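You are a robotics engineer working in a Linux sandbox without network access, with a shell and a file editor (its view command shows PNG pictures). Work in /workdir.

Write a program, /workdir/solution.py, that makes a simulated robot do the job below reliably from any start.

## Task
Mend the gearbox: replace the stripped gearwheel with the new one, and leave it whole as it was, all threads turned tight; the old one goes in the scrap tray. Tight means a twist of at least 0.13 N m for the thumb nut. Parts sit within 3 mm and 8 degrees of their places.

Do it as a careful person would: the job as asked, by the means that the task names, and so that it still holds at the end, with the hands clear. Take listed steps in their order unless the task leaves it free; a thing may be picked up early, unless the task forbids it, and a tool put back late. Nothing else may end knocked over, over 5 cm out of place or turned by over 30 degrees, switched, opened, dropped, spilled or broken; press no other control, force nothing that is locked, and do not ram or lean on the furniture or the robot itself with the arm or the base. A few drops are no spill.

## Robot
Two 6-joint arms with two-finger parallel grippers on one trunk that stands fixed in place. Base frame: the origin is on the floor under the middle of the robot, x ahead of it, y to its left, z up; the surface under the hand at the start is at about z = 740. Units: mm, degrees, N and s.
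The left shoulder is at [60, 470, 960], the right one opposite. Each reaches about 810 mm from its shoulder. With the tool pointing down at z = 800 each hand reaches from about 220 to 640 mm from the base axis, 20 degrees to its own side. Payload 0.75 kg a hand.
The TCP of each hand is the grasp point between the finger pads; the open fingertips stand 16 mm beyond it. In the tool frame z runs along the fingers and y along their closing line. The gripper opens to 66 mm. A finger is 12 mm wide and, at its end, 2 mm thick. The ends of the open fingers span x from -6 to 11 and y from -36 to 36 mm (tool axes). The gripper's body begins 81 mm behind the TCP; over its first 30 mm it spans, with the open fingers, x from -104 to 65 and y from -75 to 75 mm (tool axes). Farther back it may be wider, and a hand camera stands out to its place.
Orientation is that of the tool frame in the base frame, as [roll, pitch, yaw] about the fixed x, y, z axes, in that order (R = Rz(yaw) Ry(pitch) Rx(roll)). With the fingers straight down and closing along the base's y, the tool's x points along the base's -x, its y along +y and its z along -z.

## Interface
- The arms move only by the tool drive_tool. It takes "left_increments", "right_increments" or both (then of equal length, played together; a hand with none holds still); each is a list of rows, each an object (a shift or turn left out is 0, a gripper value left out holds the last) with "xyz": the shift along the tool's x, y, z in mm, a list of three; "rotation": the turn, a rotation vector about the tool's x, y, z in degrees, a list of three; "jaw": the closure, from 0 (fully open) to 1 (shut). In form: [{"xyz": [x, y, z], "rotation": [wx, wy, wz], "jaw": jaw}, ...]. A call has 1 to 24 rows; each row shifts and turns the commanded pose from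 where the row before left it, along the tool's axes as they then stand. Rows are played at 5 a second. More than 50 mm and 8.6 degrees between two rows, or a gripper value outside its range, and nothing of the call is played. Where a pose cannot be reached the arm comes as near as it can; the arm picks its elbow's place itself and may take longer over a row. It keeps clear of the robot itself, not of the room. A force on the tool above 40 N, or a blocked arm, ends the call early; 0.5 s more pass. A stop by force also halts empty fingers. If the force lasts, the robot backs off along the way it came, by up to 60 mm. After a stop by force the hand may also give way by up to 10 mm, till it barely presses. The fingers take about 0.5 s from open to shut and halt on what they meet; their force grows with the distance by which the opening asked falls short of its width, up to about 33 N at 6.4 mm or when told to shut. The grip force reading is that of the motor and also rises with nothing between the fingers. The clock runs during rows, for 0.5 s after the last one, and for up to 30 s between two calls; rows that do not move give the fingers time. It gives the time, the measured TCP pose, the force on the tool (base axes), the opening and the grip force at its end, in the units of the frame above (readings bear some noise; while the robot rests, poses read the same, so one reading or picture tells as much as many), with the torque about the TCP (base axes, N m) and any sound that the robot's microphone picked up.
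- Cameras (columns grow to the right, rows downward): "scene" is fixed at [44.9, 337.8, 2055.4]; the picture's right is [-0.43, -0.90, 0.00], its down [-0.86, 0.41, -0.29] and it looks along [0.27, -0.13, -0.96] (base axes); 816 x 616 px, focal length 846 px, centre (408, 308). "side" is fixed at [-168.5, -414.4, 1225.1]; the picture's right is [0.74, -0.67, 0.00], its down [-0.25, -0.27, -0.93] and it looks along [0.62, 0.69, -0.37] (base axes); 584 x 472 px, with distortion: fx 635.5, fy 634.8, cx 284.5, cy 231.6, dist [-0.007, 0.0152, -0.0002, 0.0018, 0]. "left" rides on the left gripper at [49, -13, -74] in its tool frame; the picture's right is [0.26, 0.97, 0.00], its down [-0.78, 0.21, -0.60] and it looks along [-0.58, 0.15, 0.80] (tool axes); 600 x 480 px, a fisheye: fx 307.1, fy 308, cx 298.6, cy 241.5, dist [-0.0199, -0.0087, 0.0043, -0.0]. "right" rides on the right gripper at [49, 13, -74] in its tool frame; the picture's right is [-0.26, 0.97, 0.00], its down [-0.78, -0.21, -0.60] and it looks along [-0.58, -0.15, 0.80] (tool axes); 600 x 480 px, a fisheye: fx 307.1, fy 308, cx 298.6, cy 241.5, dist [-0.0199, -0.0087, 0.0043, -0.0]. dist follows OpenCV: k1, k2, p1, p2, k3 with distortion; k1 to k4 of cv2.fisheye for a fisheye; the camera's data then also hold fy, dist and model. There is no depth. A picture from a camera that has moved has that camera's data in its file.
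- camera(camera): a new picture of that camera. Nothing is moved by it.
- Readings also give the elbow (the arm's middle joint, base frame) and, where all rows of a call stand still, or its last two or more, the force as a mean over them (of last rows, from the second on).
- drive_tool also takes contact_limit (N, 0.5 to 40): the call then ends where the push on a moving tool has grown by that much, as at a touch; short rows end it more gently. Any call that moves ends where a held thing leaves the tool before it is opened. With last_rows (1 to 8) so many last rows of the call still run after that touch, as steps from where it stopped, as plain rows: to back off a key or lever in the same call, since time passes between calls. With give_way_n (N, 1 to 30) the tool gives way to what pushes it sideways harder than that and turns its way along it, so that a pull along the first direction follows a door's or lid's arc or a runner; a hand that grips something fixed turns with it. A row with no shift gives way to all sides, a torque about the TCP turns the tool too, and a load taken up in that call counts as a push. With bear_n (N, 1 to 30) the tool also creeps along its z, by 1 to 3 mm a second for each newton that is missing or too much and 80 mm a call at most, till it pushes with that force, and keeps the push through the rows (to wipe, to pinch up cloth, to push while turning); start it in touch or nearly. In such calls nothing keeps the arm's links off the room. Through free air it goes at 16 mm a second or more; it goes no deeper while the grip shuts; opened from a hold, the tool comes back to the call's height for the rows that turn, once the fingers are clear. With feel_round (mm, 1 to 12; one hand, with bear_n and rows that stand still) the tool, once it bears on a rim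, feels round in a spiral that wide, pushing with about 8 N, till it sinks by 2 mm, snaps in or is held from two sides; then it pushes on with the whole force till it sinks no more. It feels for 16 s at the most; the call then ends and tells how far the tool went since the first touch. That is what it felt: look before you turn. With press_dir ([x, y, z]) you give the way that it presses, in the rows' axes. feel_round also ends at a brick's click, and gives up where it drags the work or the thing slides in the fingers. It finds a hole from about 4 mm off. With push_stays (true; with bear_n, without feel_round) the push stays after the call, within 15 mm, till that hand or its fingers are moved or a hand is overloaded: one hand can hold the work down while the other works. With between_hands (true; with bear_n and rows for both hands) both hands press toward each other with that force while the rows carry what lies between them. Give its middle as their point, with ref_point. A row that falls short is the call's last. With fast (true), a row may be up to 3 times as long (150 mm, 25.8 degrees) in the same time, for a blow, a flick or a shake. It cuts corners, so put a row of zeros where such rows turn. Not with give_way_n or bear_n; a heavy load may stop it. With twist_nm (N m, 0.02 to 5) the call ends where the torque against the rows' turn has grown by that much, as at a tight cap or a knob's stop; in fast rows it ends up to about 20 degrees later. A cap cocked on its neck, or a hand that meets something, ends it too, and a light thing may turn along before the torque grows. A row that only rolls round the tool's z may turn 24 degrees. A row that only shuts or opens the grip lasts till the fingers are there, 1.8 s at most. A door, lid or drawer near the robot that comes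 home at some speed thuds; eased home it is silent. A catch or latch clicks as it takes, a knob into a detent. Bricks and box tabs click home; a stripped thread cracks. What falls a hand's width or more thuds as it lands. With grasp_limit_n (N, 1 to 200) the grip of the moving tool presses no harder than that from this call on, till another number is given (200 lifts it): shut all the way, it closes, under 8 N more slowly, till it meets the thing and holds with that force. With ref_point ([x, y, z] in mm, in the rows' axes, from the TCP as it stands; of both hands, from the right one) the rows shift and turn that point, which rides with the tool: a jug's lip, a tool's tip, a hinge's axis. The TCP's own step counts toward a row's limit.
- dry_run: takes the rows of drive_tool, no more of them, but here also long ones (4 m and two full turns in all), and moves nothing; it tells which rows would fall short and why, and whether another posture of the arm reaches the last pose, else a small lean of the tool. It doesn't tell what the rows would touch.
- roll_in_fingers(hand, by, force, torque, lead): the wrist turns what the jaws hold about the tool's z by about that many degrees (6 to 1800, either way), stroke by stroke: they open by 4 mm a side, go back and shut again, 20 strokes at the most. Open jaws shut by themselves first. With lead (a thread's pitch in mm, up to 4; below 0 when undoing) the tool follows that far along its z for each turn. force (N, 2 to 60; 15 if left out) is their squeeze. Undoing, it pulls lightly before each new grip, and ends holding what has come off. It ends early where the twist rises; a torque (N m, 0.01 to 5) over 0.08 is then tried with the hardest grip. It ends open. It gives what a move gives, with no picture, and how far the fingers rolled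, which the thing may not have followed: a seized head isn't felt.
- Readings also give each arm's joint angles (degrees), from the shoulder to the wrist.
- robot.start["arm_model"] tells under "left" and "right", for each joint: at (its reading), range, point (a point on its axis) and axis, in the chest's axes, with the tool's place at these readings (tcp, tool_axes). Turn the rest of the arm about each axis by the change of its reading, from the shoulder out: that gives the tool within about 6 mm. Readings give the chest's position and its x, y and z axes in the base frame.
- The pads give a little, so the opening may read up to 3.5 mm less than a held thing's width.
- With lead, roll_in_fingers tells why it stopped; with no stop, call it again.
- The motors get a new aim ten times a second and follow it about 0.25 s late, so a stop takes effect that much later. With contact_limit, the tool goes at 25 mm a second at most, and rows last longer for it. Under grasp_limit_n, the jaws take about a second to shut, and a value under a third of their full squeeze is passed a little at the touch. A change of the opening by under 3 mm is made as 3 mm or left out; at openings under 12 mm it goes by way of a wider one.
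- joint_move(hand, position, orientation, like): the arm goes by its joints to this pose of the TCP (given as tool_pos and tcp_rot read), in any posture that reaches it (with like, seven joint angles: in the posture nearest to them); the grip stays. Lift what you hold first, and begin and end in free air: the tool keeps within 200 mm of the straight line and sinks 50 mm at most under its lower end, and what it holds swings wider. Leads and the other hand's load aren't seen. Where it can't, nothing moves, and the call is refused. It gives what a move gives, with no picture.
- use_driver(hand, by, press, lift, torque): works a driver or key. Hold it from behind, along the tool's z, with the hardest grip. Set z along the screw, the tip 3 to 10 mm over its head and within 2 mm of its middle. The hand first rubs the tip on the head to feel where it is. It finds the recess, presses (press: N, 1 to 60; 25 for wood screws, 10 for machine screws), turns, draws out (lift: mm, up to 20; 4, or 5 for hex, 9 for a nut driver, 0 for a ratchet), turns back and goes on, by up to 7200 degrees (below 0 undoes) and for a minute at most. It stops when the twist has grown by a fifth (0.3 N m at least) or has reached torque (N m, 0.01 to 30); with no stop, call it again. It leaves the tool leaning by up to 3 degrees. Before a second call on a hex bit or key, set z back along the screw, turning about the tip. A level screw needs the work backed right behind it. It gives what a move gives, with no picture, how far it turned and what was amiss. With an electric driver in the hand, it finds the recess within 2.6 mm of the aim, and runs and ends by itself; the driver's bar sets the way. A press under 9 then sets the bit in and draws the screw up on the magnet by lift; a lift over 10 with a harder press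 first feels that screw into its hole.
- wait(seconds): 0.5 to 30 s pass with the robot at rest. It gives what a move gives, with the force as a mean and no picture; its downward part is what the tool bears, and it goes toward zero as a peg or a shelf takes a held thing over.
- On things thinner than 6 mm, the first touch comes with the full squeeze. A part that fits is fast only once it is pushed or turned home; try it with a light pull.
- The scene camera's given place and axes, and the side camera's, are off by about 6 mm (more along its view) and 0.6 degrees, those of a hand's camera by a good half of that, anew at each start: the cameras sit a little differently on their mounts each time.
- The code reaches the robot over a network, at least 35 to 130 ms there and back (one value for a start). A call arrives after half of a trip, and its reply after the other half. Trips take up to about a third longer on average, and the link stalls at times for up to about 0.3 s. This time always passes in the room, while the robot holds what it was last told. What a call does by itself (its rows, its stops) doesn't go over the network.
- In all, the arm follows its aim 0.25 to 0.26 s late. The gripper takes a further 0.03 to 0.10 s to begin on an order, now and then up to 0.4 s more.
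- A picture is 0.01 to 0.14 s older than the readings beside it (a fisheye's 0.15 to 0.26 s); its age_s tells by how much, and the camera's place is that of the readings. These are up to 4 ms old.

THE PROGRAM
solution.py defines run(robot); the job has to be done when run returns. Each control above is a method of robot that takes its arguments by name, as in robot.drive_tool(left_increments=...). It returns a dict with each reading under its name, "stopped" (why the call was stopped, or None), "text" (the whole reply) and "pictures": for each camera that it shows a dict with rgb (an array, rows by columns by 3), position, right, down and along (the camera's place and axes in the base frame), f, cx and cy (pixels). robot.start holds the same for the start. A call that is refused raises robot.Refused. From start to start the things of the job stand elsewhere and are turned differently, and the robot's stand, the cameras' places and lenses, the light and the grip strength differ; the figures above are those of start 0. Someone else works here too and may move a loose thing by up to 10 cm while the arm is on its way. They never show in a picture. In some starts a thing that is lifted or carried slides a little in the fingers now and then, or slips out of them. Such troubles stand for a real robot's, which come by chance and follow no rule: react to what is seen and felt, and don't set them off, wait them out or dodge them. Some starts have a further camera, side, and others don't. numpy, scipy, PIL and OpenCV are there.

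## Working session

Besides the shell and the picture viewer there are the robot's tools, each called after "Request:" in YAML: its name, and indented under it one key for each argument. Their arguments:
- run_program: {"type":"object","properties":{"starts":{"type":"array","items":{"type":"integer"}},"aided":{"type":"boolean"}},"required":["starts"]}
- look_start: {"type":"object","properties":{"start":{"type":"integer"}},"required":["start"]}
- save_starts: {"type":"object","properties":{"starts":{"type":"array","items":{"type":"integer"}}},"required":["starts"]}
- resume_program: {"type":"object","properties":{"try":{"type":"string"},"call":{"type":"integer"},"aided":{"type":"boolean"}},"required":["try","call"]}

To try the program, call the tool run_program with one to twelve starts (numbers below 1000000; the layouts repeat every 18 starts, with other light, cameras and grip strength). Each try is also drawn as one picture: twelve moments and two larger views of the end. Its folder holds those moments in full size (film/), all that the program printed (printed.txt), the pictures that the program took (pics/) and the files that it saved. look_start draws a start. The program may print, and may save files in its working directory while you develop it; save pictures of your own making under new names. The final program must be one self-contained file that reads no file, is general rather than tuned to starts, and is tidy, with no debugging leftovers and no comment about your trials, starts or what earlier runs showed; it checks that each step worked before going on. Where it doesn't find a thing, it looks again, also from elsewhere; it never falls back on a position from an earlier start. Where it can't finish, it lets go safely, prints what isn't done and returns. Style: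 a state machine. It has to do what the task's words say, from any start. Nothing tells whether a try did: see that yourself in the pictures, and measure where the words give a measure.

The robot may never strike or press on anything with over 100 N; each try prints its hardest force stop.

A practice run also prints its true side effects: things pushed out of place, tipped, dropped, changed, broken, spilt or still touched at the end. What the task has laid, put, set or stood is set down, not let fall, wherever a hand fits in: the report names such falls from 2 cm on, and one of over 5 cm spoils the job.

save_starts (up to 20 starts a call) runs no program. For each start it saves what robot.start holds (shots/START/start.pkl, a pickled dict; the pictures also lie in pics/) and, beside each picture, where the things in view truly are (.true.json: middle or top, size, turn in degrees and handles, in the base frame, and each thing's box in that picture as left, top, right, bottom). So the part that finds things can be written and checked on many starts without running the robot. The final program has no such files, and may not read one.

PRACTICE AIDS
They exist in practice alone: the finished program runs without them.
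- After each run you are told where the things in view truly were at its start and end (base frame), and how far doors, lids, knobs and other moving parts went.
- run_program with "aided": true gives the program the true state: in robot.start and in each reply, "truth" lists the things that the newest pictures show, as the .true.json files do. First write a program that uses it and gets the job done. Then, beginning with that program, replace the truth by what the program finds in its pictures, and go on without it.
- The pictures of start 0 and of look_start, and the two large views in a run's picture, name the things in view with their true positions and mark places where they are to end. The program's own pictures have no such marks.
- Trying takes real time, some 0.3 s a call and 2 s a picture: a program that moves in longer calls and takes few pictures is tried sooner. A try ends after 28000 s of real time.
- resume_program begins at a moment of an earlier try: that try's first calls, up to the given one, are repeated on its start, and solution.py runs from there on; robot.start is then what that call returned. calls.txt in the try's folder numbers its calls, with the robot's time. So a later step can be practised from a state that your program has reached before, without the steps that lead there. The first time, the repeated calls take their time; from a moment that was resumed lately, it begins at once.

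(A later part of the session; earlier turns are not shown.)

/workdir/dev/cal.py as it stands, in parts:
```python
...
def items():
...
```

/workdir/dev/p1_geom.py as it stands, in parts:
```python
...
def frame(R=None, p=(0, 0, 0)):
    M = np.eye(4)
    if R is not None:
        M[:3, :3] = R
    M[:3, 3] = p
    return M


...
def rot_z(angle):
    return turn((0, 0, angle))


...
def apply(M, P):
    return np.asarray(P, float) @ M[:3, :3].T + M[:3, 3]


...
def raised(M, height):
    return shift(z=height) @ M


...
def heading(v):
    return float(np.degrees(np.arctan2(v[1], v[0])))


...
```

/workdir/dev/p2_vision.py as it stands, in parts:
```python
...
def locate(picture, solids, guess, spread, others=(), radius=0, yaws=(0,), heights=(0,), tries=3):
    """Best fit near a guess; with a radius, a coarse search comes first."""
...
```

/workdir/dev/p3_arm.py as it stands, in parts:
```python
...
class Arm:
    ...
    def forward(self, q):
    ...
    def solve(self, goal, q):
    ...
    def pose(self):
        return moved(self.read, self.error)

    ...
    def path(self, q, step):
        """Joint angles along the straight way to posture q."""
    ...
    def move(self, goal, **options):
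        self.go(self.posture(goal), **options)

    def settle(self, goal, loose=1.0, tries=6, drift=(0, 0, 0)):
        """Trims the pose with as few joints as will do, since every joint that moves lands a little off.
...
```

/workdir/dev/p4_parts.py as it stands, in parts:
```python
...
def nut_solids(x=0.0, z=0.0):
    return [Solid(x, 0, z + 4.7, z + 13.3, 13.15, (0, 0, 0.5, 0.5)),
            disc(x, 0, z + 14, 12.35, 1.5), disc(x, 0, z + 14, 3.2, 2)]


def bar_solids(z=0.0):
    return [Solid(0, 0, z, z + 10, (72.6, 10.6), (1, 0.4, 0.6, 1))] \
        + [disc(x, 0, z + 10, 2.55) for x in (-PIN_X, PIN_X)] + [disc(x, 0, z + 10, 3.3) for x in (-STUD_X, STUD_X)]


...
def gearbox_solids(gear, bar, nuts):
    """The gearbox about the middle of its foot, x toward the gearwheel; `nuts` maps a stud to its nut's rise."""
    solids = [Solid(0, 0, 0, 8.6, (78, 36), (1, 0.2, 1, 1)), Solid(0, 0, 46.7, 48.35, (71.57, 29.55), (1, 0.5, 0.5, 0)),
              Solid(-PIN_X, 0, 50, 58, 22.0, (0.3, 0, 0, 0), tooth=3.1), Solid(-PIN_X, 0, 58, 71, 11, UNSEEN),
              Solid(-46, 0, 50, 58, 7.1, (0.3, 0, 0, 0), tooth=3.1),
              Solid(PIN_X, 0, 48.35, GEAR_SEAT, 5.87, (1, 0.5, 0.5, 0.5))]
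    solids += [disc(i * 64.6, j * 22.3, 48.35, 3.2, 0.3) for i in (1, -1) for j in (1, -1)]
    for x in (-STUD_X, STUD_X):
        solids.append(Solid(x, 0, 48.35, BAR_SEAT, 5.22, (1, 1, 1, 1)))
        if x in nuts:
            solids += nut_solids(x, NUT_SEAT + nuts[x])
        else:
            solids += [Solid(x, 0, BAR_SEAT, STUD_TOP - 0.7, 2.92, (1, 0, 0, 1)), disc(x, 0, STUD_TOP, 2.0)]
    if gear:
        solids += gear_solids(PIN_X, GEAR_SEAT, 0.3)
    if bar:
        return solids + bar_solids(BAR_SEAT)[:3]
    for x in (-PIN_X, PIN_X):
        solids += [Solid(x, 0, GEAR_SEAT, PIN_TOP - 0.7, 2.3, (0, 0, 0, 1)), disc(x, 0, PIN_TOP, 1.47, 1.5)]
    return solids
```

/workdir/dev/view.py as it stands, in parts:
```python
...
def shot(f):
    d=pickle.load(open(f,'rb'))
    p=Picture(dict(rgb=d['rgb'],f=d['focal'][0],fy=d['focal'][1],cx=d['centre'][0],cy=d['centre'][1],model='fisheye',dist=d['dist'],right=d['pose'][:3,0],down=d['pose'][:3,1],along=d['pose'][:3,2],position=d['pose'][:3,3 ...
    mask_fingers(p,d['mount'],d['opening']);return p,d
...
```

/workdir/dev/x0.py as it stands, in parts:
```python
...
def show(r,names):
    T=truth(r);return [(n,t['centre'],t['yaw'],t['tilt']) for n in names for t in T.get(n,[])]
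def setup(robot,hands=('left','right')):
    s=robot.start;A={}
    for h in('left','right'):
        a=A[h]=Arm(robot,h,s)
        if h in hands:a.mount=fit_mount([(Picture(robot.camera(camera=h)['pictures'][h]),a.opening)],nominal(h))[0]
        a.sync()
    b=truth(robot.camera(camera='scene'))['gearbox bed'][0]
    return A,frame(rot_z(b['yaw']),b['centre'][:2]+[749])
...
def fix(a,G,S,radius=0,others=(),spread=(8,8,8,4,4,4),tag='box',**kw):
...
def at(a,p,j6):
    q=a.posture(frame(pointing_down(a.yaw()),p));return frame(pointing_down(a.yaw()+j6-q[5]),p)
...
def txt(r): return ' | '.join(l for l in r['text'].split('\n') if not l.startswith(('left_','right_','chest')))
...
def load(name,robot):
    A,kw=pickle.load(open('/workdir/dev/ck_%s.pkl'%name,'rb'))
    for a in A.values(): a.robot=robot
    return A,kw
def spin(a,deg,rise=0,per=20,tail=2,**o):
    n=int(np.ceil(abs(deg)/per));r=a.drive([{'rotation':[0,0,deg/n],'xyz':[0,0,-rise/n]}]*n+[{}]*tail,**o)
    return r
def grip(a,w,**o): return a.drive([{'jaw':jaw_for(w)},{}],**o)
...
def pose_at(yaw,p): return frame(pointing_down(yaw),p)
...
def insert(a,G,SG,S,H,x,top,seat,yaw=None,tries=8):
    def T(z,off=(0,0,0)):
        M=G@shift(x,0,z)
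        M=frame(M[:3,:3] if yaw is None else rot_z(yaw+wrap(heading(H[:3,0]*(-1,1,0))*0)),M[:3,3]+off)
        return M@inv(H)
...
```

View /workdir/start0/pics/000_scene.png

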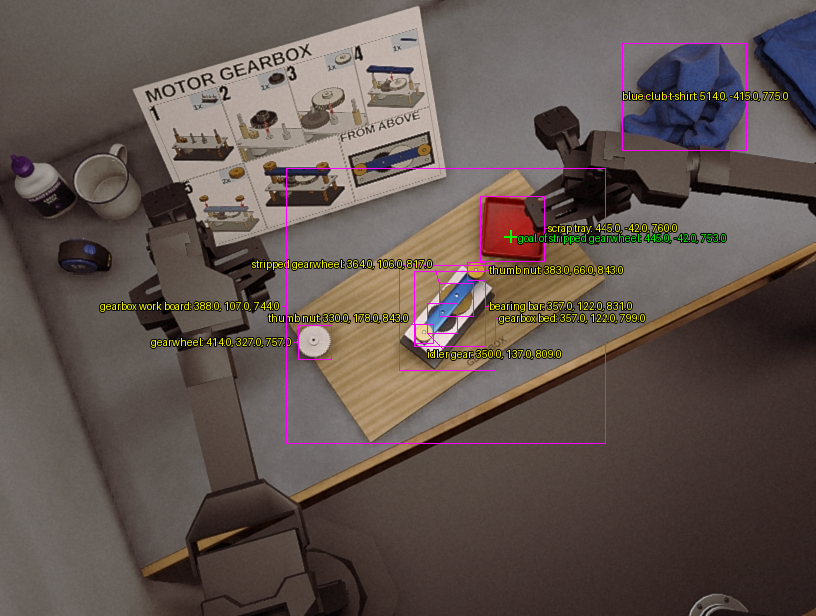

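```bash
cd /workdir/dev; python view.py 019 "[3,4,5,6,9,10]" "(0,0,600,480)"
```

```text
(no output)
```

View /tmp/a.png

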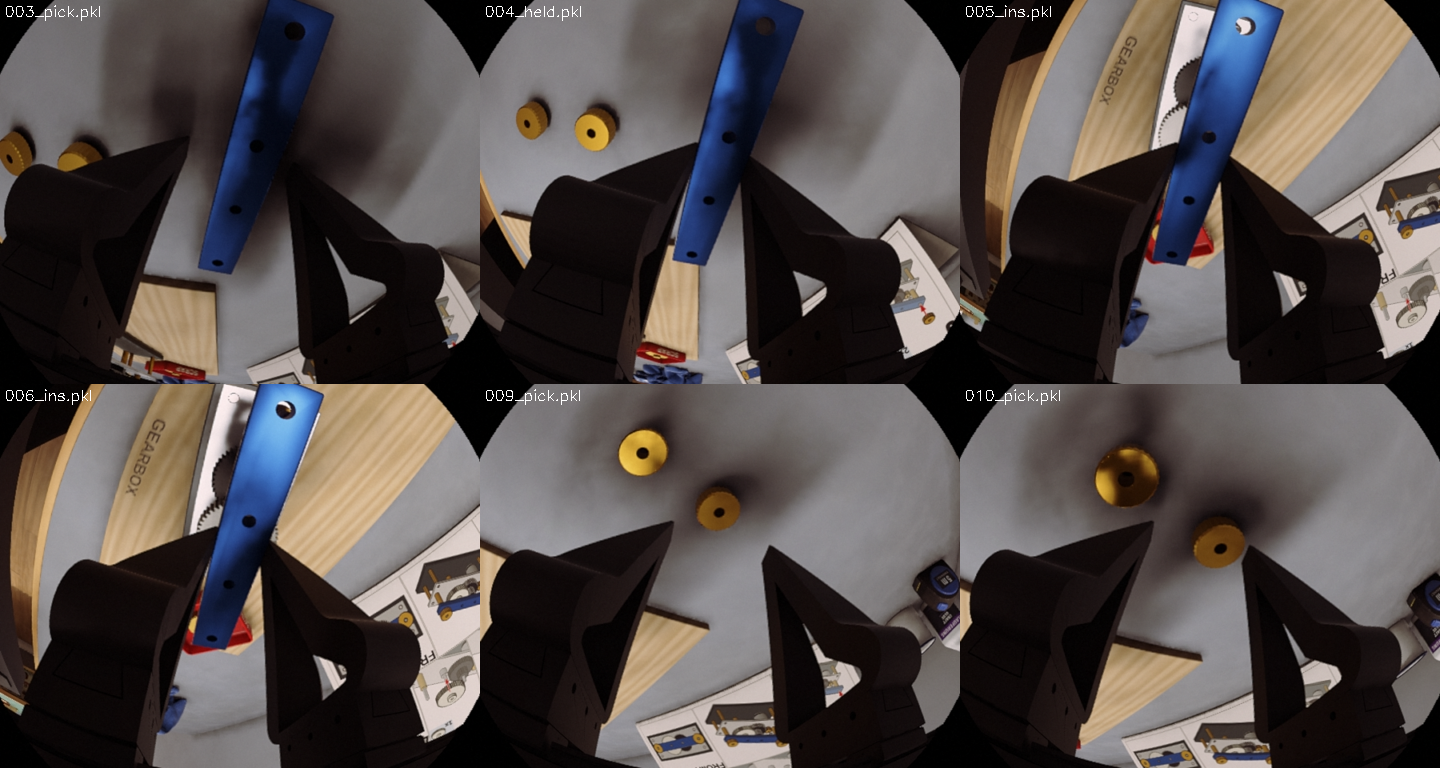

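```bash
cd /workdir/dev; cat > t13.py <<'E'
from view import *
A,kw=pickle.load(open('ck_gearon.pkl','rb'));a=A['left'];print('err',a.error,'joints',a.joints,'G',gap(np.eye(4),kw['G']))
J=a.forward(a.joints)[1]
dq=np.linalg.solve(J,a.error);print('dq full',dq)
K=J[2:5];dq2=K.T@np.linalg.solve(K@K.T,a.error[2:5]);print('dq minnorm',dq2)
fs=sorted(glob.glob('/workdir/runs/019*/shots/*.pkl'))
for i in (0,1,2):
    p,d=shot(fs[i]);q=a.solve(d['read'],a.joints)
    M,sc=locate(p,bar_solids(),d['G'],(8,8,8,4,4,5),(),20,(-3,0,3),(-4,0,4))
    N=frame(rot_z(-91),(466,456,740))
    true=N@inv(M)@p.pose@inv(d['mount'])
    print(sc,'meas',gap(d['read'],true),'pred',gap(d['read'],a.forward(q+dq)[0]),gap(d['read'],a.forward(q+dq2)[0])[2:5])
    p.pose=a.forward(q+dq)[0]@d['mount']
    M,sc=locate(p,bar_solids(),N,(5,5,2,.3,.3,5),(),20,(-3,0,3),(-4,0,4));print('   ',sc,gap(N,M))
for i in (8,9,10):
    p,d=shot(fs[i]);q=a.solve(d['read'],a.joints+(50,0,0,0,0,0))
    p.pose=a.forward(q+dq)[0]@d['mount']
    for xy in((386,443),(330,442)):
        N=frame(None,(*xy,740))
        M,sc=locate(p,nut_solids(),N,(5,5,2,.3,.3,5),(),20,(0,),(-4,0,4));print('   nut',sc,gap(N,M))
E
python t13.py
```

```text
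err [ 5.08  9.37 -2.76  3.29  1.3  -0.82] joints [ 49.99  23.86  87.88   2.98  61.78 -15.18] G [358.04 122.71 749.     0.     0.   -64.74]
dq full [-0.8   1.49 -2.17 -1.17  4.08 -1.  ]
dq minnorm [ 0.   -0.38  0.88 -1.26  2.86 -0.02]
0.8507805859879068 meas [-2.29 -0.13 -0.26  0.47  1.66 -0.84] pred [-2.97  8.12 -1.98  0.72  3.34 -1.18] [-0.78  0.87  3.34]
    0.8158689903650886 [-2.39  8.49 -1.96  0.07 -0.11 -0.36]
0.8072798514061439 meas [-0.58 -1.03 -0.22  0.2   3.3  -0.95] pred [-3.32  7.76 -2.82  0.57  3.35 -1.24] [-0.59  0.72  3.35]
    0.7947725444240177 [-2.69  8.93 -2.87  0.16  0.01 -0.3 ]
0.8361860108257204 meas [-0.81 -1.43 -0.79  0.05  1.88 -1.14] pred [-3.41  7.47 -3.08  0.49  3.35 -1.28] [-0.31  0.64  3.35]
    0.5442989315639671 [-2.35  5.71 -4.42  0.36 -0.06 -0.18]
   nut 0.716602482380176 [-0.59  6.51 -0.86  0.01  0.04  0.  ]
   nut 0.8311421818727087 [-1.11  6.84 -0.41 -0.03  0.01 -0.  ]
   nut 0.710334359500656 [-3.66  7.87  1.65  0.02  0.05 -0.  ]
   nut 0.7954418162502551 [-0.61  6.57 -2.09 -0.02  0.05  0.01]
   nut 0.7507414450278799 [-0.85  5.93 -3.57  0.1   0.15  0.  ]
   nut 0.7833956860152137 [ 0.3   7.8  -3.05  0.03  0.04  0.  ]
```

```bash
cd /workdir/dev; cat > t14.py <<'E'
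from x0 import *
import json,glob
import matplotlib; matplotlib.use('Agg')
E
python t14.py 2>&1 | tail -1; cat > t14.py <<'E'
from x0 import *
import json,glob
ims=[]
for s in range(18):
    T={}
    for f in glob.glob('/workdir/shots/%d/pics/*.true.json'%s):
        j=json.load(open(f))
        for t in (j if isinstance(j,list) else j.get('things',j)):
            T[(t['name'],tuple(t['centre']))]=t
    st=pickle.load(open('/workdir/shots/%d/start.pkl'%s,'rb'))
    im=np.full((330,400,3),255,np.uint8)
    P=lambda x,y:(int((800-y)/4),int((1000-x)/3.0*0.75))
    D={}
    for (n,c),t in T.items():
        D[n]=t
        sz=t['size'];R=rot_z(t['yaw'])
        pts=[P(*(R@np.array([i*sz[0]/2,j*sz[1]/2,0])+c)[:2]) for i,j in((1,1),(1,-1),(-1,-1),(-1,1))]
        col=(255,0,0) if 'tray' in n else (0,150,0) if n=='gearwheel' else (0,0,255) if 'bed' in n else (120,120,120)
        cv2.polylines(im,[np.array(pts)],True,col,1)
    for y in(470,-470):
        for r in (560,660): cv2.circle(im,P(60,y),r//4,(200,200,0),1)
    cv2.putText(im,str(s),(5,20),0,.7,(0,0,0),2);ims.append(im[:250])
    d=lambda p:'%d/%d'%(np.hypot(p[0]-60,p[1]-470),np.hypot(p[0]-60,p[1]+470))
    g=D['gearbox bed'];G=frame(rot_z(g['yaw']),g['centre']);b=D['gearbox work board'];B=frame(rot_z(b['yaw']),b['centre'])
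    f=lambda n:(D[n]['centre'][:2],d(D[n]['centre'])) if n in D else None
    print(s,'board',b['centre'][:2],b['yaw'],'box',g['centre'][:2],g['yaw'],'inB',apply(inv(B),g['centre'])[:2].round(),'far',d(apply(G,(62,0,0))),'pin',d(apply(G,(17,0,0))),'tray',f('scrap tray'),'gear',f('gearwheel'))
cv2.imwrite('/tmp/a.png',np.vstack([np.hstack(ims[i:i+4]+[ims[0]*0]*(4-len(ims[i:i+4]))) for i in range(0,18,4)])[...,::-1])
E
python t14.py
```

```text
ModuleNotFoundError: No module named 'matplotlib'Traceback (most recent call last):
  File "/workdir/dev/t14.py", line 9, in <module>
    T[(t['name'],tuple(t['centre']))]=t
                       ~^^^^^^^^^^
KeyError: 'centre'
```

View /tmp/a.png

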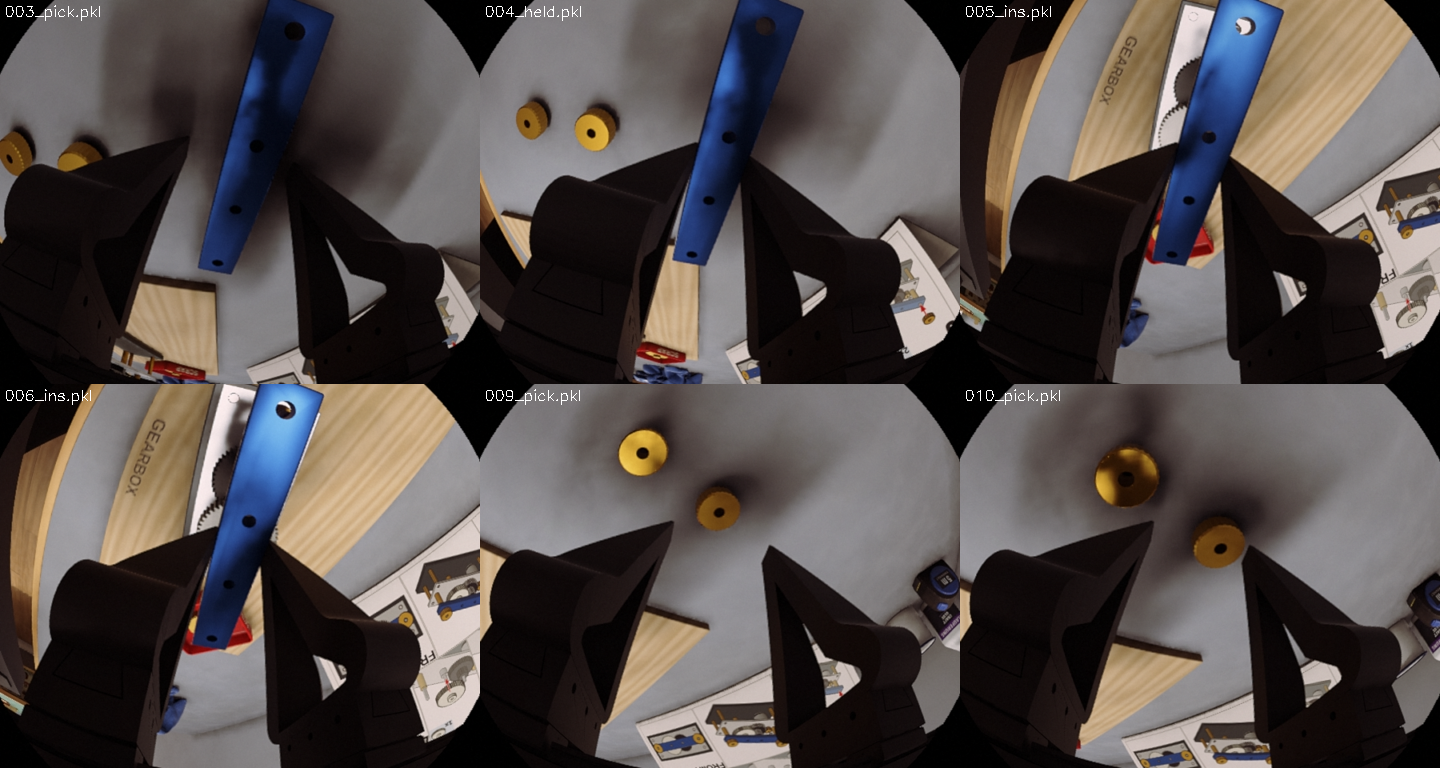

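```bash
cd /workdir/dev; python - <<'E'
import json
j=json.load(open('/workdir/shots/0/pics/000_scene.true.json'))
for t in (j if isinstance(j,list) else j['things']): print(t)
E
```

```text
{'name': 'gearbox bed', 'centre': [357.0, 122.0, 799.0], 'size': [156.0, 72.0, 101.0], 'yaw': -65.0, 'tilt': 0, 'foot_top_z': [749.0, 850.0], 'box': [399, 265, 495, 370]}
{'name': 'idler gear', 'centre': [350.0, 137.0, 809.0], 'size': [43.0, 43.0, 21.0], 'yaw': -65.0, 'tilt': 0, 'foot_top_z': [799.0, 820.0], 'box': [427, 303, 457, 333]}
{'name': 'gearwheel', 'centre': [414.0, 327.0, 757.0], 'size': [49.0, 49.0, 16.0], 'yaw': 135.0, 'tilt': 0, 'foot_top_z': [749.0, 765.0], 'box': [298, 325, 331, 359]}
{'name': 'bearing bar', 'centre': [357.0, 122.0, 831.0], 'size': [146.0, 22.0, 10.0], 'yaw': -65.0, 'tilt': 0, 'foot_top_z': [826.0, 836.0], 'box': [414, 271, 485, 346]}
{'name': 'thumb nut', 'centre': [330.0, 178.0, 843.0], 'size': [26.0, 26.0, 14.0], 'yaw': -65.0, 'tilt': 0, 'foot_top_z': [836.0, 850.0], 'box': [415, 324, 433, 343]}
{'name': 'thumb nut', 'centre': [383.0, 66.0, 843.0], 'size': [26.0, 26.0, 14.0], 'yaw': -65.0, 'tilt': 0, 'foot_top_z': [836.0, 850.0], 'box': [467, 262, 485, 280]}
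{'name': 'stripped gearwheel', 'centre': [364.0, 106.0, 817.0], 'size': [49.0, 49.0, 16.0], 'yaw': -65.0, 'tilt': 0, 'foot_top_z': [809.0, 825.0], 'box': [439, 283, 473, 316]}
{'name': 'scrap', 'top': [445.0, -42.0, 753.0], 'size': [94.0, 94.0], 'yaw': 149.0}
{'name': 'scrap tray', 'centre': [445.0, -42.0, 760.0], 'size': [100.0, 100.0, 22.0], 'yaw': 149.0, 'tilt': 0, 'foot_top_z': [749.0, 771.0], 'box': [480, 196, 544, 261]}
{'name': 'gearbox work board', 'centre': [388.0, 107.0, 744.0], 'size': [460.0, 240.0, 9.0], 'yaw': -81.0, 'tilt': 0, 'foot_top_z': [740.0, 749.0], 'box': [286, 168, 605, 443]}
{'name': 'blue club t-shirt', 'centre': [514.0, -415.0, 775.0], 'corners': [[399.0, -385.0, 743.0], [565.0, -501.0, 799.0], [611.0, -417.0, 771.0], [496.0, -292.0, 745.0]], 'top_z': 843.0, 'own_corners': [[539.0, -474.0, 741.0], [491.0, -424.0, 741.0], [525.0, -309.0, 741.0], [553.0, -390.0, 741.0]], 'lies_open': 0.17, 'neck': [536.0, -399.0, 817.0], 'box': [622, 43, 746, 150]}
```

```bash
cd /workdir/dev; sed -i "s/            T\[(t\['name'\],tuple(t\['centre'\]))\]=t/            if 'centre' in t and 'size' in t: T[(t['name'],tuple(t['centre']))]=t/" t14.py; python t14.py
```

```text
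0 board [388.0, 107.0] -81.0 box [357.0, 122.0] -65.0 inB [-20. -28.] far 517/625 pin 473/651 tray ([445.0, -42.0], '640/575') gear ([414.0, 327.0], '381/872')
1 board [389.0, 4.0] -78.0 box [343.0, 23.0] -62.0 inB [-28. -41.] far 590/538 pin 546/559 tray ([419.0, -137.0], '705/489') gear ([495.0, 170.0], '528/773')
2 board [381.0, 13.0] -91.0 box [351.0, 24.0] -75.0 inB [-10. -30.] far 591/531 pin 548/561 tray ([417.0, -156.0], '720/475') gear ([490.0, 141.0], '541/747')
3 board [391.0, -10.0] -82.0 box [337.0, 58.0] -82.0 inB [-75. -44.] far 552/547 pin 511/582 tray ([417.0, -159.0], '723/473') gear ([460.0, 145.0], '515/733')
4 board [419.0, 56.0] -83.0 box [390.0, 69.0] -71.0 inB [-16. -27.] far 577/594 pin 535/621 tray ([479.0, -106.0], '712/555') gear ([512.0, 254.0], '500/853')
5 board [402.0, 26.0] -90.0 box [422.0, 58.0] -128.0 inB [-32.  20.] far 563/578 pin 551/623 tray ([472.0, -118.0], '717/541') gear ([489.0, 256.0], '479/843')
6 board [426.0, 32.0] -98.0 box [466.0, 35.0] -96.0 inB [-9. 39.] far 637/596 pin 606/633 tray ([442.0, -119.0], '702/518') gear ([356.0, 112.0], '464/652')
7 board [352.0, 70.0] -101.0 box [347.0, 99.0] -55.0 inB [-28. -10.] far 530/610 pin 486/629 tray ([341.0, -84.0], '621/477') gear ([501.0, 230.0], '502/827')
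8 board [430.0, 40.0] -92.0 box [427.0, 67.0] -89.0 inB [-27.  -4.] far 593/600 pin 557/636 tray ([472.0, -93.0], '697/558') gear ([412.0, 219.0], '432/773')
9 board [434.0, 86.0] -96.0 box [402.0, 69.0] -81.0 inB [ 20. -30.] far 580/593 pin 541/625 tray ([457.0, -85.0], '682/553') gear ([550.0, 230.0], '545/854')
10 board [431.0, 47.0] -95.0 box [412.0, 80.0] -68.0 inB [-31. -22.] far 583/619 pin 541/643 tray ([448.0, -94.0], '684/540') gear ([543.0, 60.0], '633/717')
11 board [428.0, 59.0] -93.0 box [407.0, 74.0] -104.0 inB [-14. -22.] far 564/586 pin 536/629 tray ([459.0, -111.0], '704/536') gear ([510.0, 122.0], '568/743')
12 board [389.0, 42.0] -100.0 box [384.0, 77.0] -83.0 inB [-34. -11.] far 562/587 pin 523/622 tray ([398.0, -131.0], '689/478') gear ([411.0, 267.0], '405/816')
13 board [421.0, -19.0] -91.0 box [386.0, -8.0] -121.0 inB [-10. -35.] far 607/503 pin 585/548 tray ([395.0, -168.0], '720/451') gear ([422.0, 205.0], '448/765')
14 board [416.0, 57.0] -88.0 box [368.0, 118.0] -82.0 inB [-63. -46.] far 520/614 pin 482/650 tray ([500.0, -20.0], '658/629') gear ([478.0, 288.0], '455/865')
15 board [360.0, 7.0] -99.0 box [348.0, 41.0] -87.0 inB [-32. -17.] far 570/535 pin 531/572 tray ([373.0, -165.0], '707/437') gear ([456.0, 52.0], '575/655')
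16 board [325.0, 53.0] -87.0 box [355.0, 87.0] -70.0 inB [-32.  32.] far 542/590 pin 499/619 tray ([349.0, -108.0], '646/463') gear ([410.0, 245.0], '416/796')
17 board [395.0, 67.0] -88.0 box [326.0, 200.0] -86.0 inB [-135.  -64.] far 428/665 pin 392/705 tray ([457.0, -46.0], '651/580') gear ([436.0, 254.0], '433/815')
```

View /tmp/a.png

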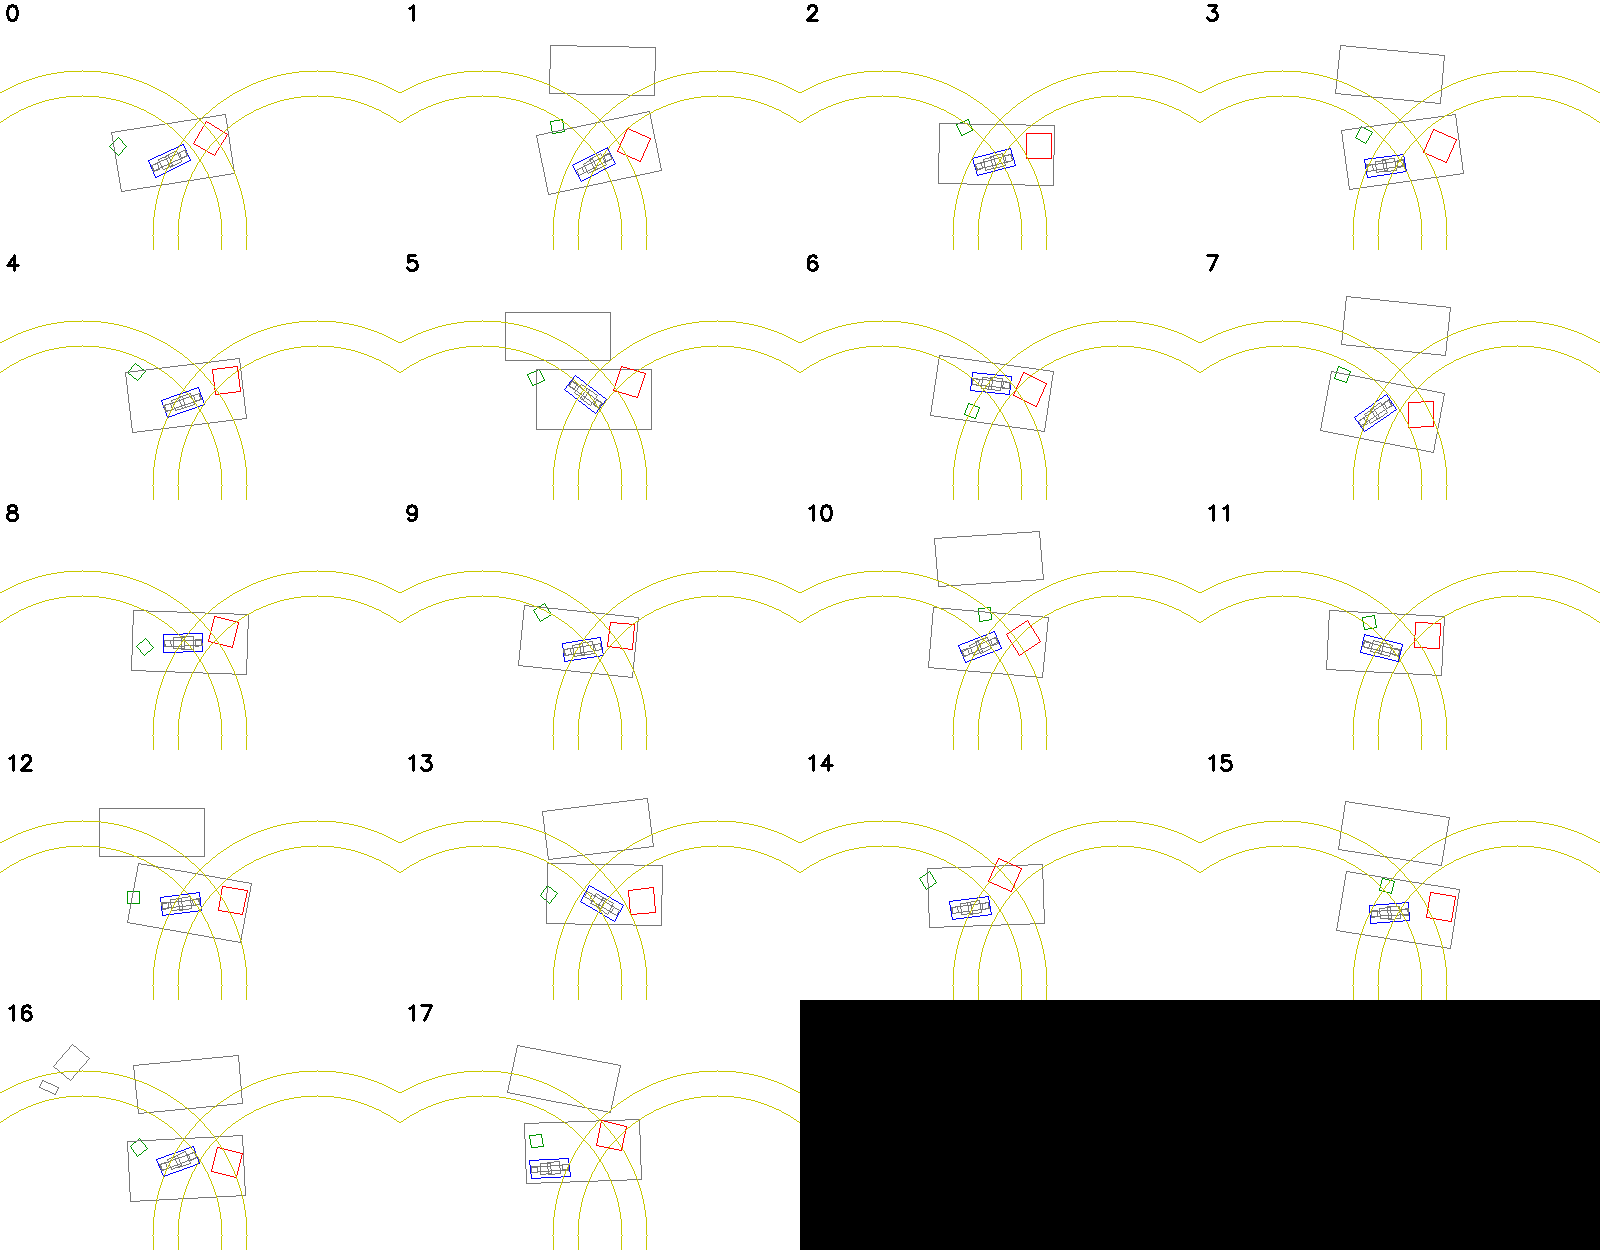

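```bash
cd /workdir
cat > solution.py <<'E'
import sys;sys.path.insert(0,'/workdir/dev')
from x0 import *
def run(robot):
    A,G=setup(robot,('left',));a=A['left']
    tr=lambda *n:print('    ',show(robot.camera(camera='scene'),n))
    A['right'].move(pose_at(20,(300,-380,1000)))
    S=gearbox_solids(1,1,{-62:0,62:0})
    a.move(pose_at(-60,apply(G,(0,0,200))));G,p=fix(a,G,S,40)
    a.move(at(a,apply(G,(-62,0,140)),0),opening=40);G,p=fix(a,G,S,10)
    g=at(a,apply(G,(-62,0,107)),0);a.move(g);G,p=fix(a,G,S,0,spread=(3,3,2,1,1,2));g=at(a,apply(G,(-62,0,107)),0);a.settle(g)
    def rep(t):print(t,'j6 %.2f'%a.joints[5],'lag %.2f'%(a.solve(a.aim,a.joints)[5]-a.joints[5]),a.moment,a.force,a.opening,txt(a.reply)[-90:] if 'sound' in a.reply['text'] or a.reply['stopped'] else '')
    for d in(-4,-4,4,4):spin(a,d,tail=0);rep('air')
    grip(a,0,grasp_limit_n=30);rep('grip')
    for k in range(10):spin(a,-2,tail=0);rep('undo')
    spin(a,-40);rep('undo');tr('gearbox bed','thumb nut')
    spin(a,30);rep('do')
    for k in range(22):spin(a,3,tail=0);rep('do')
    tr('gearbox bed','thumb nut')
    grip(a,45);a.move(raised(g,40))
    Y=heading(G[:3,0]);g=pose_at(Y,apply(G,(0,0,94)));a.move(raised(g,50));G,p=fix(a,G,S,10);g=pose_at(heading(G[:3,0]),apply(G,(0,0,93)));a.move(g);a.settle(g);grip(a,0,grasp_limit_n=200);rep('bar');tr('gearbox bed','gearbox work board')
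    g2=pose_at(heading(G[:3,0])-25,g[:3,3]+(30,-30,2));a.move(g2,step=5,learn=False);rep('slid');print(gap(g2,a.pose));tr('gearbox bed','gearbox work board')
    for h in(3,6,9,12,15):
        a.move(raised(g2,h),step=5,learn=False);rep('up');print(gap(g2,a.pose));tr('gearbox bed')
    a.move(raised(g2,-2),step=3,learn=False);grip(a,45);a.move(raised(g2,60));tr('gearbox bed','gearbox work board')
E
```

```text
(no output)
```

Request:
run_program:
  starts: [0]
  aided: true

```text
start 0: the program ran to its end; ended at 78 s after 77 calls; force stops 0; side effects: none; picture: runs/020_start0/film.png
truly, at the start (base frame, mm): gearbox bed middle [357.0, 122.0, 799.0], turned -65.0 degrees; idler gear middle [350.0, 137.0, 809.0], turned -65.0 degrees; gearwheel middle [414.0, 327.0, 757.0], turned 135.0 degrees; bearing bar middle [357.0, 122.0, 831.0], turned -65.0 degrees; thumb nut middle [330.0, 178.0, 843.0], turned -65.0 degrees; thumb nut middle [383.0, 66.0, 843.0], turned -65.0 degrees; stripped gearwheel middle [364.0, 106.0, 817.0], turned -65.0 degrees; scrap top [445.0, -42.0, 753.0], turned 149.0 degrees; scrap tray middle [445.0, -42.0, 760.0], turned 149.0 degrees; gearbox work board middle [388.0, 107.0, 744.0], turned -81.0 degrees; blue club t-shirt middle [514.0, -415.0, 775.0], its own corners (two of the hem, then the upper outer ends) [[539.0, -474.0, 741.0], [491.0, -424.0, 741.0], [525.0, -309.0, 741.0], [553.0, -390.0, 741.0]], the middle of its top edge [536.0, -399.0, 817.0], 17% lying open
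truly, at the end (base frame, mm): gearbox bed middle [383.0, 97.0, 799.0], turned -90.0 degrees; idler gear middle [383.0, 114.0, 809.0], turned -90.0 degrees; gearwheel middle [417.0, 323.0, 757.0], turned 135.0 degrees; bearing bar middle [383.0, 97.0, 831.0], turned -90.0 degrees; thumb nut middle [384.0, 159.0, 843.0], turned -125.0 degrees; thumb nut middle [383.0, 35.0, 843.0], turned -90.0 degrees; stripped gearwheel middle [383.0, 80.0, 817.0], turned -90.0 degrees; scrap top [448.0, -45.0, 753.0], turned 149.0 degrees; gearbox work board middle [391.0, 103.0, 744.0], turned -81.0 degrees; scrap tray middle [448.0, -45.0, 760.0], turned 149.0 degrees; blue club t-shirt middle [514.0, -415.0, 775.0], its own corners (two of the hem, then the upper outer ends) [[539.0, -474.0, 741.0], [491.0, -424.0, 741.0], [525.0, -309.0, 741.0], [553.0, -390.0, 741.0]], the middle of its top edge [536.0, -399.0, 817.0], 17% lying open; gearbox leaflet middle [704.0, 207.0, 873.0], turned -97.0 degrees
-0.31  0.07] [1.3 0.4 0.1] 25.0 
do j6 3.80 lag -0.79 [-0.06  0.2   0.07] [ 1.4 -1.5  0.4] 25.0 
do j6 0.49 lag -0.48 [-0.14 -0.27  0.01] [-1.   1.1 -1.4] 25.0 
do j6 -2.14 lag -0.84 [-0.11 -0.3   0.07] [-2.3  1.4 -0.3] 25.0 
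do j6 -5.24 lag -0.74 [-0.01 -0.38  0.1 ] [-1.3  1.2 -0.3] 25.0 
do j6 -8.24 lag -0.74 [ 0.25 -0.03  0.05] [ 0.7 -1.4 -0.6] 25.0 
do j6 -10.61 lag -1.36 [ 0.08 -0.12  0.22] [-0.9 -0.7  0.8] 25.0 
do j6 -13.85 lag -1.12 [-0.02 -0.4   0.14] [-2.7  1.3  0.5] 25.0 
do j6 -16.81 lag -1.16 [ 0.21 -0.19  0.16] [-0.5 -0.1  0. ] 25.0 
do j6 -19.31 lag -1.66 [-0.08  0.    0.24] [-1.3  1.7 -0.1] 25.0 
do j6 -22.44 lag -1.53 [ 0.25 -0.1   0.22] [ 1.3 -1.5  0.7] 25.0 
do j6 -24.87 lag -2.09 [-0.07 -0.17  0.36] [-0.4 -0.8  0. ] 25.0 
do j6 -27.55 lag -2.41 [-0.15 -0.01  0.34] [-0.3  0.2  0. ] 25.0 
do j6 -30.45 lag -2.51 [-0.05 -0.23  0.39] [-0.9 -1.4  0.5] 25.0 
do j6 -33.02 lag -2.94 [-0.07  0.03  0.37] [-0.7  0.   0. ] 25.0 
     [('gearbox bed', [357.0, 122.0, 799.0], -65.0, 0), ('thumb nut', [332.0, 179.0, 843.0], -100.0, 0), ('thumb nut', [383.0, 66.0, 843.0], -65.0, 0)]
  fix 0.84 chg [-1.31 -0.19 -0.27] box [-1.47  0.34 -0.77] in box [ -0.78   0.72 143.32]
bar j6 -16.10 lag -0.03 [0.   0.04 0.03] [-1.12  1.4  -0.39] 21.0 
     [('gearbox bed', [357.0, 122.0, 799.0], -65.0, 0), ('gearbox work board', [388.0, 107.0, 744.0], -81.0, 0)]
slid j6 -40.53 lag -0.80 [0.41 0.1  0.14] [-0.2  1.7 -0.1] 21.2 
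[ 2.72  7.51 -1.88  0.86  0.23  1.29]
     [('gearbox bed', [390.0, 101.0, 799.0], -89.0, 0), ('gearbox work board', [390.0, 105.0, 744.0], -81.0, 0)]
up j6 -41.14 lag -0.18 [-0.31 -0.21  0.06] [-6.   7.1 -8.9] 21.0 
[-2.68  2.61 -1.78  0.75  0.4  -0.01]
     [('gearbox bed', [385.0, 96.0, 800.0], -90.0, 0)]
up j6 -41.35 lag 0.05 [-0.07  0.12  0.02] [ 0.7 -1.6 -9. ] 21.0 
[-1.98  1.71  0.32  0.65  0.5  -0.1 ]
     [('gearbox bed', [385.0, 95.0, 801.0], -90.0, 0)]
up j6 -41.36 lag 0.07 [-0.21 -0.22  0.  ] [ -1.6   3.  -10. ] 21.0 
[-2.58  3.11  0.22  0.95  0.7  -0.11]
     [('gearbox bed', [384.0, 97.0, 801.0], -90.0, 1)]
up j6 -41.02 lag -0.25 [-0.23 -0.06  0.  ] [ -0.5   0.8 -11.5] 21.0 
[-2.88  3.71  1.02  1.15  0.79  0.19]
     [('gearbox bed', [384.0, 97.0, 802.0], -90.0, 1)]
up j6 -41.31 lag 0.05 [-0.27 -0.1   0.02] [ -3.5   4.3 -12.4] 21.0 
[-3.68  4.61  2.22  1.45  1.2  -0.  ]
     [('gearbox bed', [383.0, 98.0, 804.0], -90.0, 1)]
     [('gearbox bed', [383.0, 97.0, 799.0], -90.0, 0), ('gearbox work board', [391.0, 103.0, 744.0], -81.0, 0)]
```

```bash
cd /workdir; cat runs/020*/printed.txt
```

```text
  fix 0.85 chg [-1.63  3.13  0.48] box [ -3.16 -14.31   0.57] in box [ -5.84   5.52 197.47]
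  fix 0.73 chg [0.83 0.25 0.28] box [1.48 0.48 0.28] in box [-63.16  -0.92 141.1 ]
  fix 0.75 chg [0.03 0.07 0.2 ] box [ 0.19 -0.54 -0.04] in box [-63.28  -1.38 107.93]
air j6 3.86 lag 0.14 [-0.18 -0.09  0.04] [-3.1  2.6 -1.7] 40.0 
air j6 7.21 lag 0.79 [ 0.07 -0.02 -0.02] [-1.   1.3 -1.6] 40.0 
air j6 4.39 lag -0.38 [-0.04 -0.04  0.04] [-2.   2.  -1.2] 40.0 
air j6 0.16 lag -0.14 [ 0.07  0.   -0.05] [ 0.7 -1.3 -0.3] 40.0 
grip j6 0.22 lag -0.21 [ 0.02 -0.26  0.04] [-0.55  0.5  -0.35] 25.2 
undo j6 1.54 lag 0.47 [-0.03 -0.27  0.03] [-0.4  0.6 -0.8] 25.2 
undo j6 3.89 lag 0.12 [ 0.1  -0.08 -0.03] [ 0.  -0.4  0.9] 25.2 
undo j6 5.22 lag 0.79 [ 0.13 -0.2  -0.02] [ 0.9 -1.9 -0.2] 25.2 
undo j6 8.02 lag -0.02 [-0.08 -0.24  0.01] [-0.4 -0.5  0. ] 25.2 
undo j6 9.91 lag 0.09 [-0.24  0.01 -0.01] [-0.3  0.7 -0.1] 25.2 
undo j6 11.27 lag 0.73 [ 0.22 -0.11 -0.08] [ 1.2 -1.1  0.5] 25.2 
undo j6 13.79 lag 0.21 [-0.15 -0.19  0.01] [-1.6  3.2 -0.1] 25.2 
undo j6 15.92 lag 0.07 [ 0.09 -0.2  -0.02] [-0.3  0.4  1.3] 25.2 
undo j6 17.24 lag 0.75 [ 0.27 -0.17 -0.07] [ 1.2 -1.6  0. ] 25.2 
undo j6 19.77 lag 0.23 [ 0.03 -0.17 -0.01] [-1.9  2.8  0.2] 25.0 
undo j6 59.91 lag 0.05 [ 0.22  0.1  -0.03] [0.34 0.12 4.1 ] 25.0 
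     [('gearbox bed', [357.0, 122.0, 799.0], -65.0, 0), ('thumb nut', [330.0, 178.0, 843.0], -7.0, 0), ('thumb nut', [383.0, 66.0, 843.0], -65.0, 0)]
do j6 30.53 lag -0.55 [0.1  0.09 0.06] [ 1.81 -1.92  0.43] 25.0 
do j6 27.16 lag -0.17 [ 0.14  0.06 -0.01] [ 2.1 -3.1 -0.7] 25.0 
do j6 24.15 lag -0.16 [ 0.07  0.11 -0.03] [ 1.8 -1.8  0.3] 25.0 
do j6 21.23 lag -0.24 [ 0.42 -0.07  0.03] [ 2.4 -1.4  1.1] 25.0 
do j6 18.73 lag -0.74 [0.03 0.27 0.03] [ 0.9 -2.8  0.1] 25.0 
do j6 15.13 lag -0.14 [-0.06  0.08 -0.04] [ 1.9 -1.2  0.2] 25.0 
do j6 12.75 lag -0.75 [0.04 0.27 0.08] [ 0.8 -1.8  0.2] 25.0 
do j6 8.92 lag 0.09 [ 0.05 -0.39  0.03] [0.2 0.6 0.2] 25.0 
do j6 6.17 lag -0.17 [ 0.08 -0.31  0.07] [1.3 0.4 0.1] 25.0 
do j6 3.80 lag -0.79 [-0.06  0.2   0.07] [ 1.4 -1.5  0.4] 25.0 
do j6 0.49 lag -0.48 [-0.14 -0.27  0.01] [-1.   1.1 -1.4] 25.0 
do j6 -2.14 lag -0.84 [-0.11 -0.3   0.07] [-2.3  1.4 -0.3] 25.0 
do j6 -5.24 lag -0.74 [-0.01 -0.38  0.1 ] [-1.3  1.2 -0.3] 25.0 
do j6 -8.24 lag -0.74 [ 0.25 -0.03  0.05] [ 0.7 -1.4 -0.6] 25.0 
do j6 -10.61 lag -1.36 [ 0.08 -0.12  0.22] [-0.9 -0.7  0.8] 25.0 
do j6 -13.85 lag -1.12 [-0.02 -0.4   0.14] [-2.7  1.3  0.5] 25.0 
do j6 -16.81 lag -1.16 [ 0.21 -0.19  0.16] [-0.5 -0.1  0. ] 25.0 
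do j6 -19.31 lag -1.66 [-0.08  0.    0.24] [-1.3  1.7 -0.1] 25.0 
do j6 -22.44 lag -1.53 [ 0.25 -0.1   0.22] [ 1.3 -1.5  0.7] 25.0 
do j6 -24.87 lag -2.09 [-0.07 -0.17  0.36] [-0.4 -0.8  0. ] 25.0 
do j6 -27.55 lag -2.41 [-0.15 -0.01  0.34] [-0.3  0.2  0. ] 25.0 
do j6 -30.45 lag -2.51 [-0.05 -0.23  0.39] [-0.9 -1.4  0.5] 25.0 
do j6 -33.02 lag -2.94 [-0.07  0.03  0.37] [-0.7  0.   0. ] 25.0 
     [('gearbox bed', [357.0, 122.0, 799.0], -65.0, 0), ('thumb nut', [332.0, 179.0, 843.0], -100.0, 0), ('thumb nut', [383.0, 66.0, 843.0], -65.0, 0)]
  fix 0.84 chg [-1.31 -0.19 -0.27] box [-1.47  0.34 -0.77] in box [ -0.78   0.72 143.32]
bar j6 -16.10 lag -0.03 [0.   0.04 0.03] [-1.12  1.4  -0.39] 21.0 
     [('gearbox bed', [357.0, 122.0, 799.0], -65.0, 0), ('gearbox work board', [388.0, 107.0, 744.0], -81.0, 0)]
slid j6 -40.53 lag -0.80 [0.41 0.1  0.14] [-0.2  1.7 -0.1] 21.2 
[ 2.72  7.51 -1.88  0.86  0.23  1.29]
     [('gearbox bed', [390.0, 101.0, 799.0], -89.0, 0), ('gearbox work board', [390.0, 105.0, 744.0], -81.0, 0)]
up j6 -41.14 lag -0.18 [-0.31 -0.21  0.06] [-6.   7.1 -8.9] 21.0 
[-2.68  2.61 -1.78  0.75  0.4  -0.01]
     [('gearbox bed', [385.0, 96.0, 800.0], -90.0, 0)]
up j6 -41.35 lag 0.05 [-0.07  0.12  0.02] [ 0.7 -1.6 -9. ] 21.0 
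[-1.98  1.71  0.32  0.65  0.5  -0.1 ]
     [('gearbox bed', [385.0, 95.0, 801.0], -90.0, 0)]
up j6 -41.36 lag 0.07 [-0.21 -0.22  0.  ] [ -1.6   3.  -10. ] 21.0 
[-2.58  3.11  0.22  0.95  0.7  -0.11]
     [('gearbox bed', [384.0, 97.0, 801.0], -90.0, 1)]
up j6 -41.02 lag -0.25 [-0.23 -0.06  0.  ] [ -0.5   0.8 -11.5] 21.0 
[-2.88  3.71  1.02  1.15  0.79  0.19]
     [('gearbox bed', [384.0, 97.0, 802.0], -90.0, 1)]
up j6 -41.31 lag 0.05 [-0.27 -0.1   0.02] [ -3.5   4.3 -12.4] 21.0 
[-3.68  4.61  2.22  1.45  1.2  -0.  ]
     [('gearbox bed', [383.0, 98.0, 804.0], -90.0, 1)]
     [('gearbox bed', [383.0, 97.0, 799.0], -90.0, 0), ('gearbox work board', [391.0, 103.0, 744.0], -81.0, 0)]
```

```bash
cd /workdir
python - <<'E'
import cv2,numpy as np
ims=[cv2.resize(cv2.imread('/workdir/shots/%d/pics/000_scene.png'%s),(408,308),interpolation=cv2.INTER_AREA) for s in range(18)]
ims+=[ims[0]*0]*2
cv2.imwrite('/tmp/a.png',np.vstack([np.hstack(ims[i:i+4]) for i in range(0,20,4)]))
E
```

```text
(no output)
```

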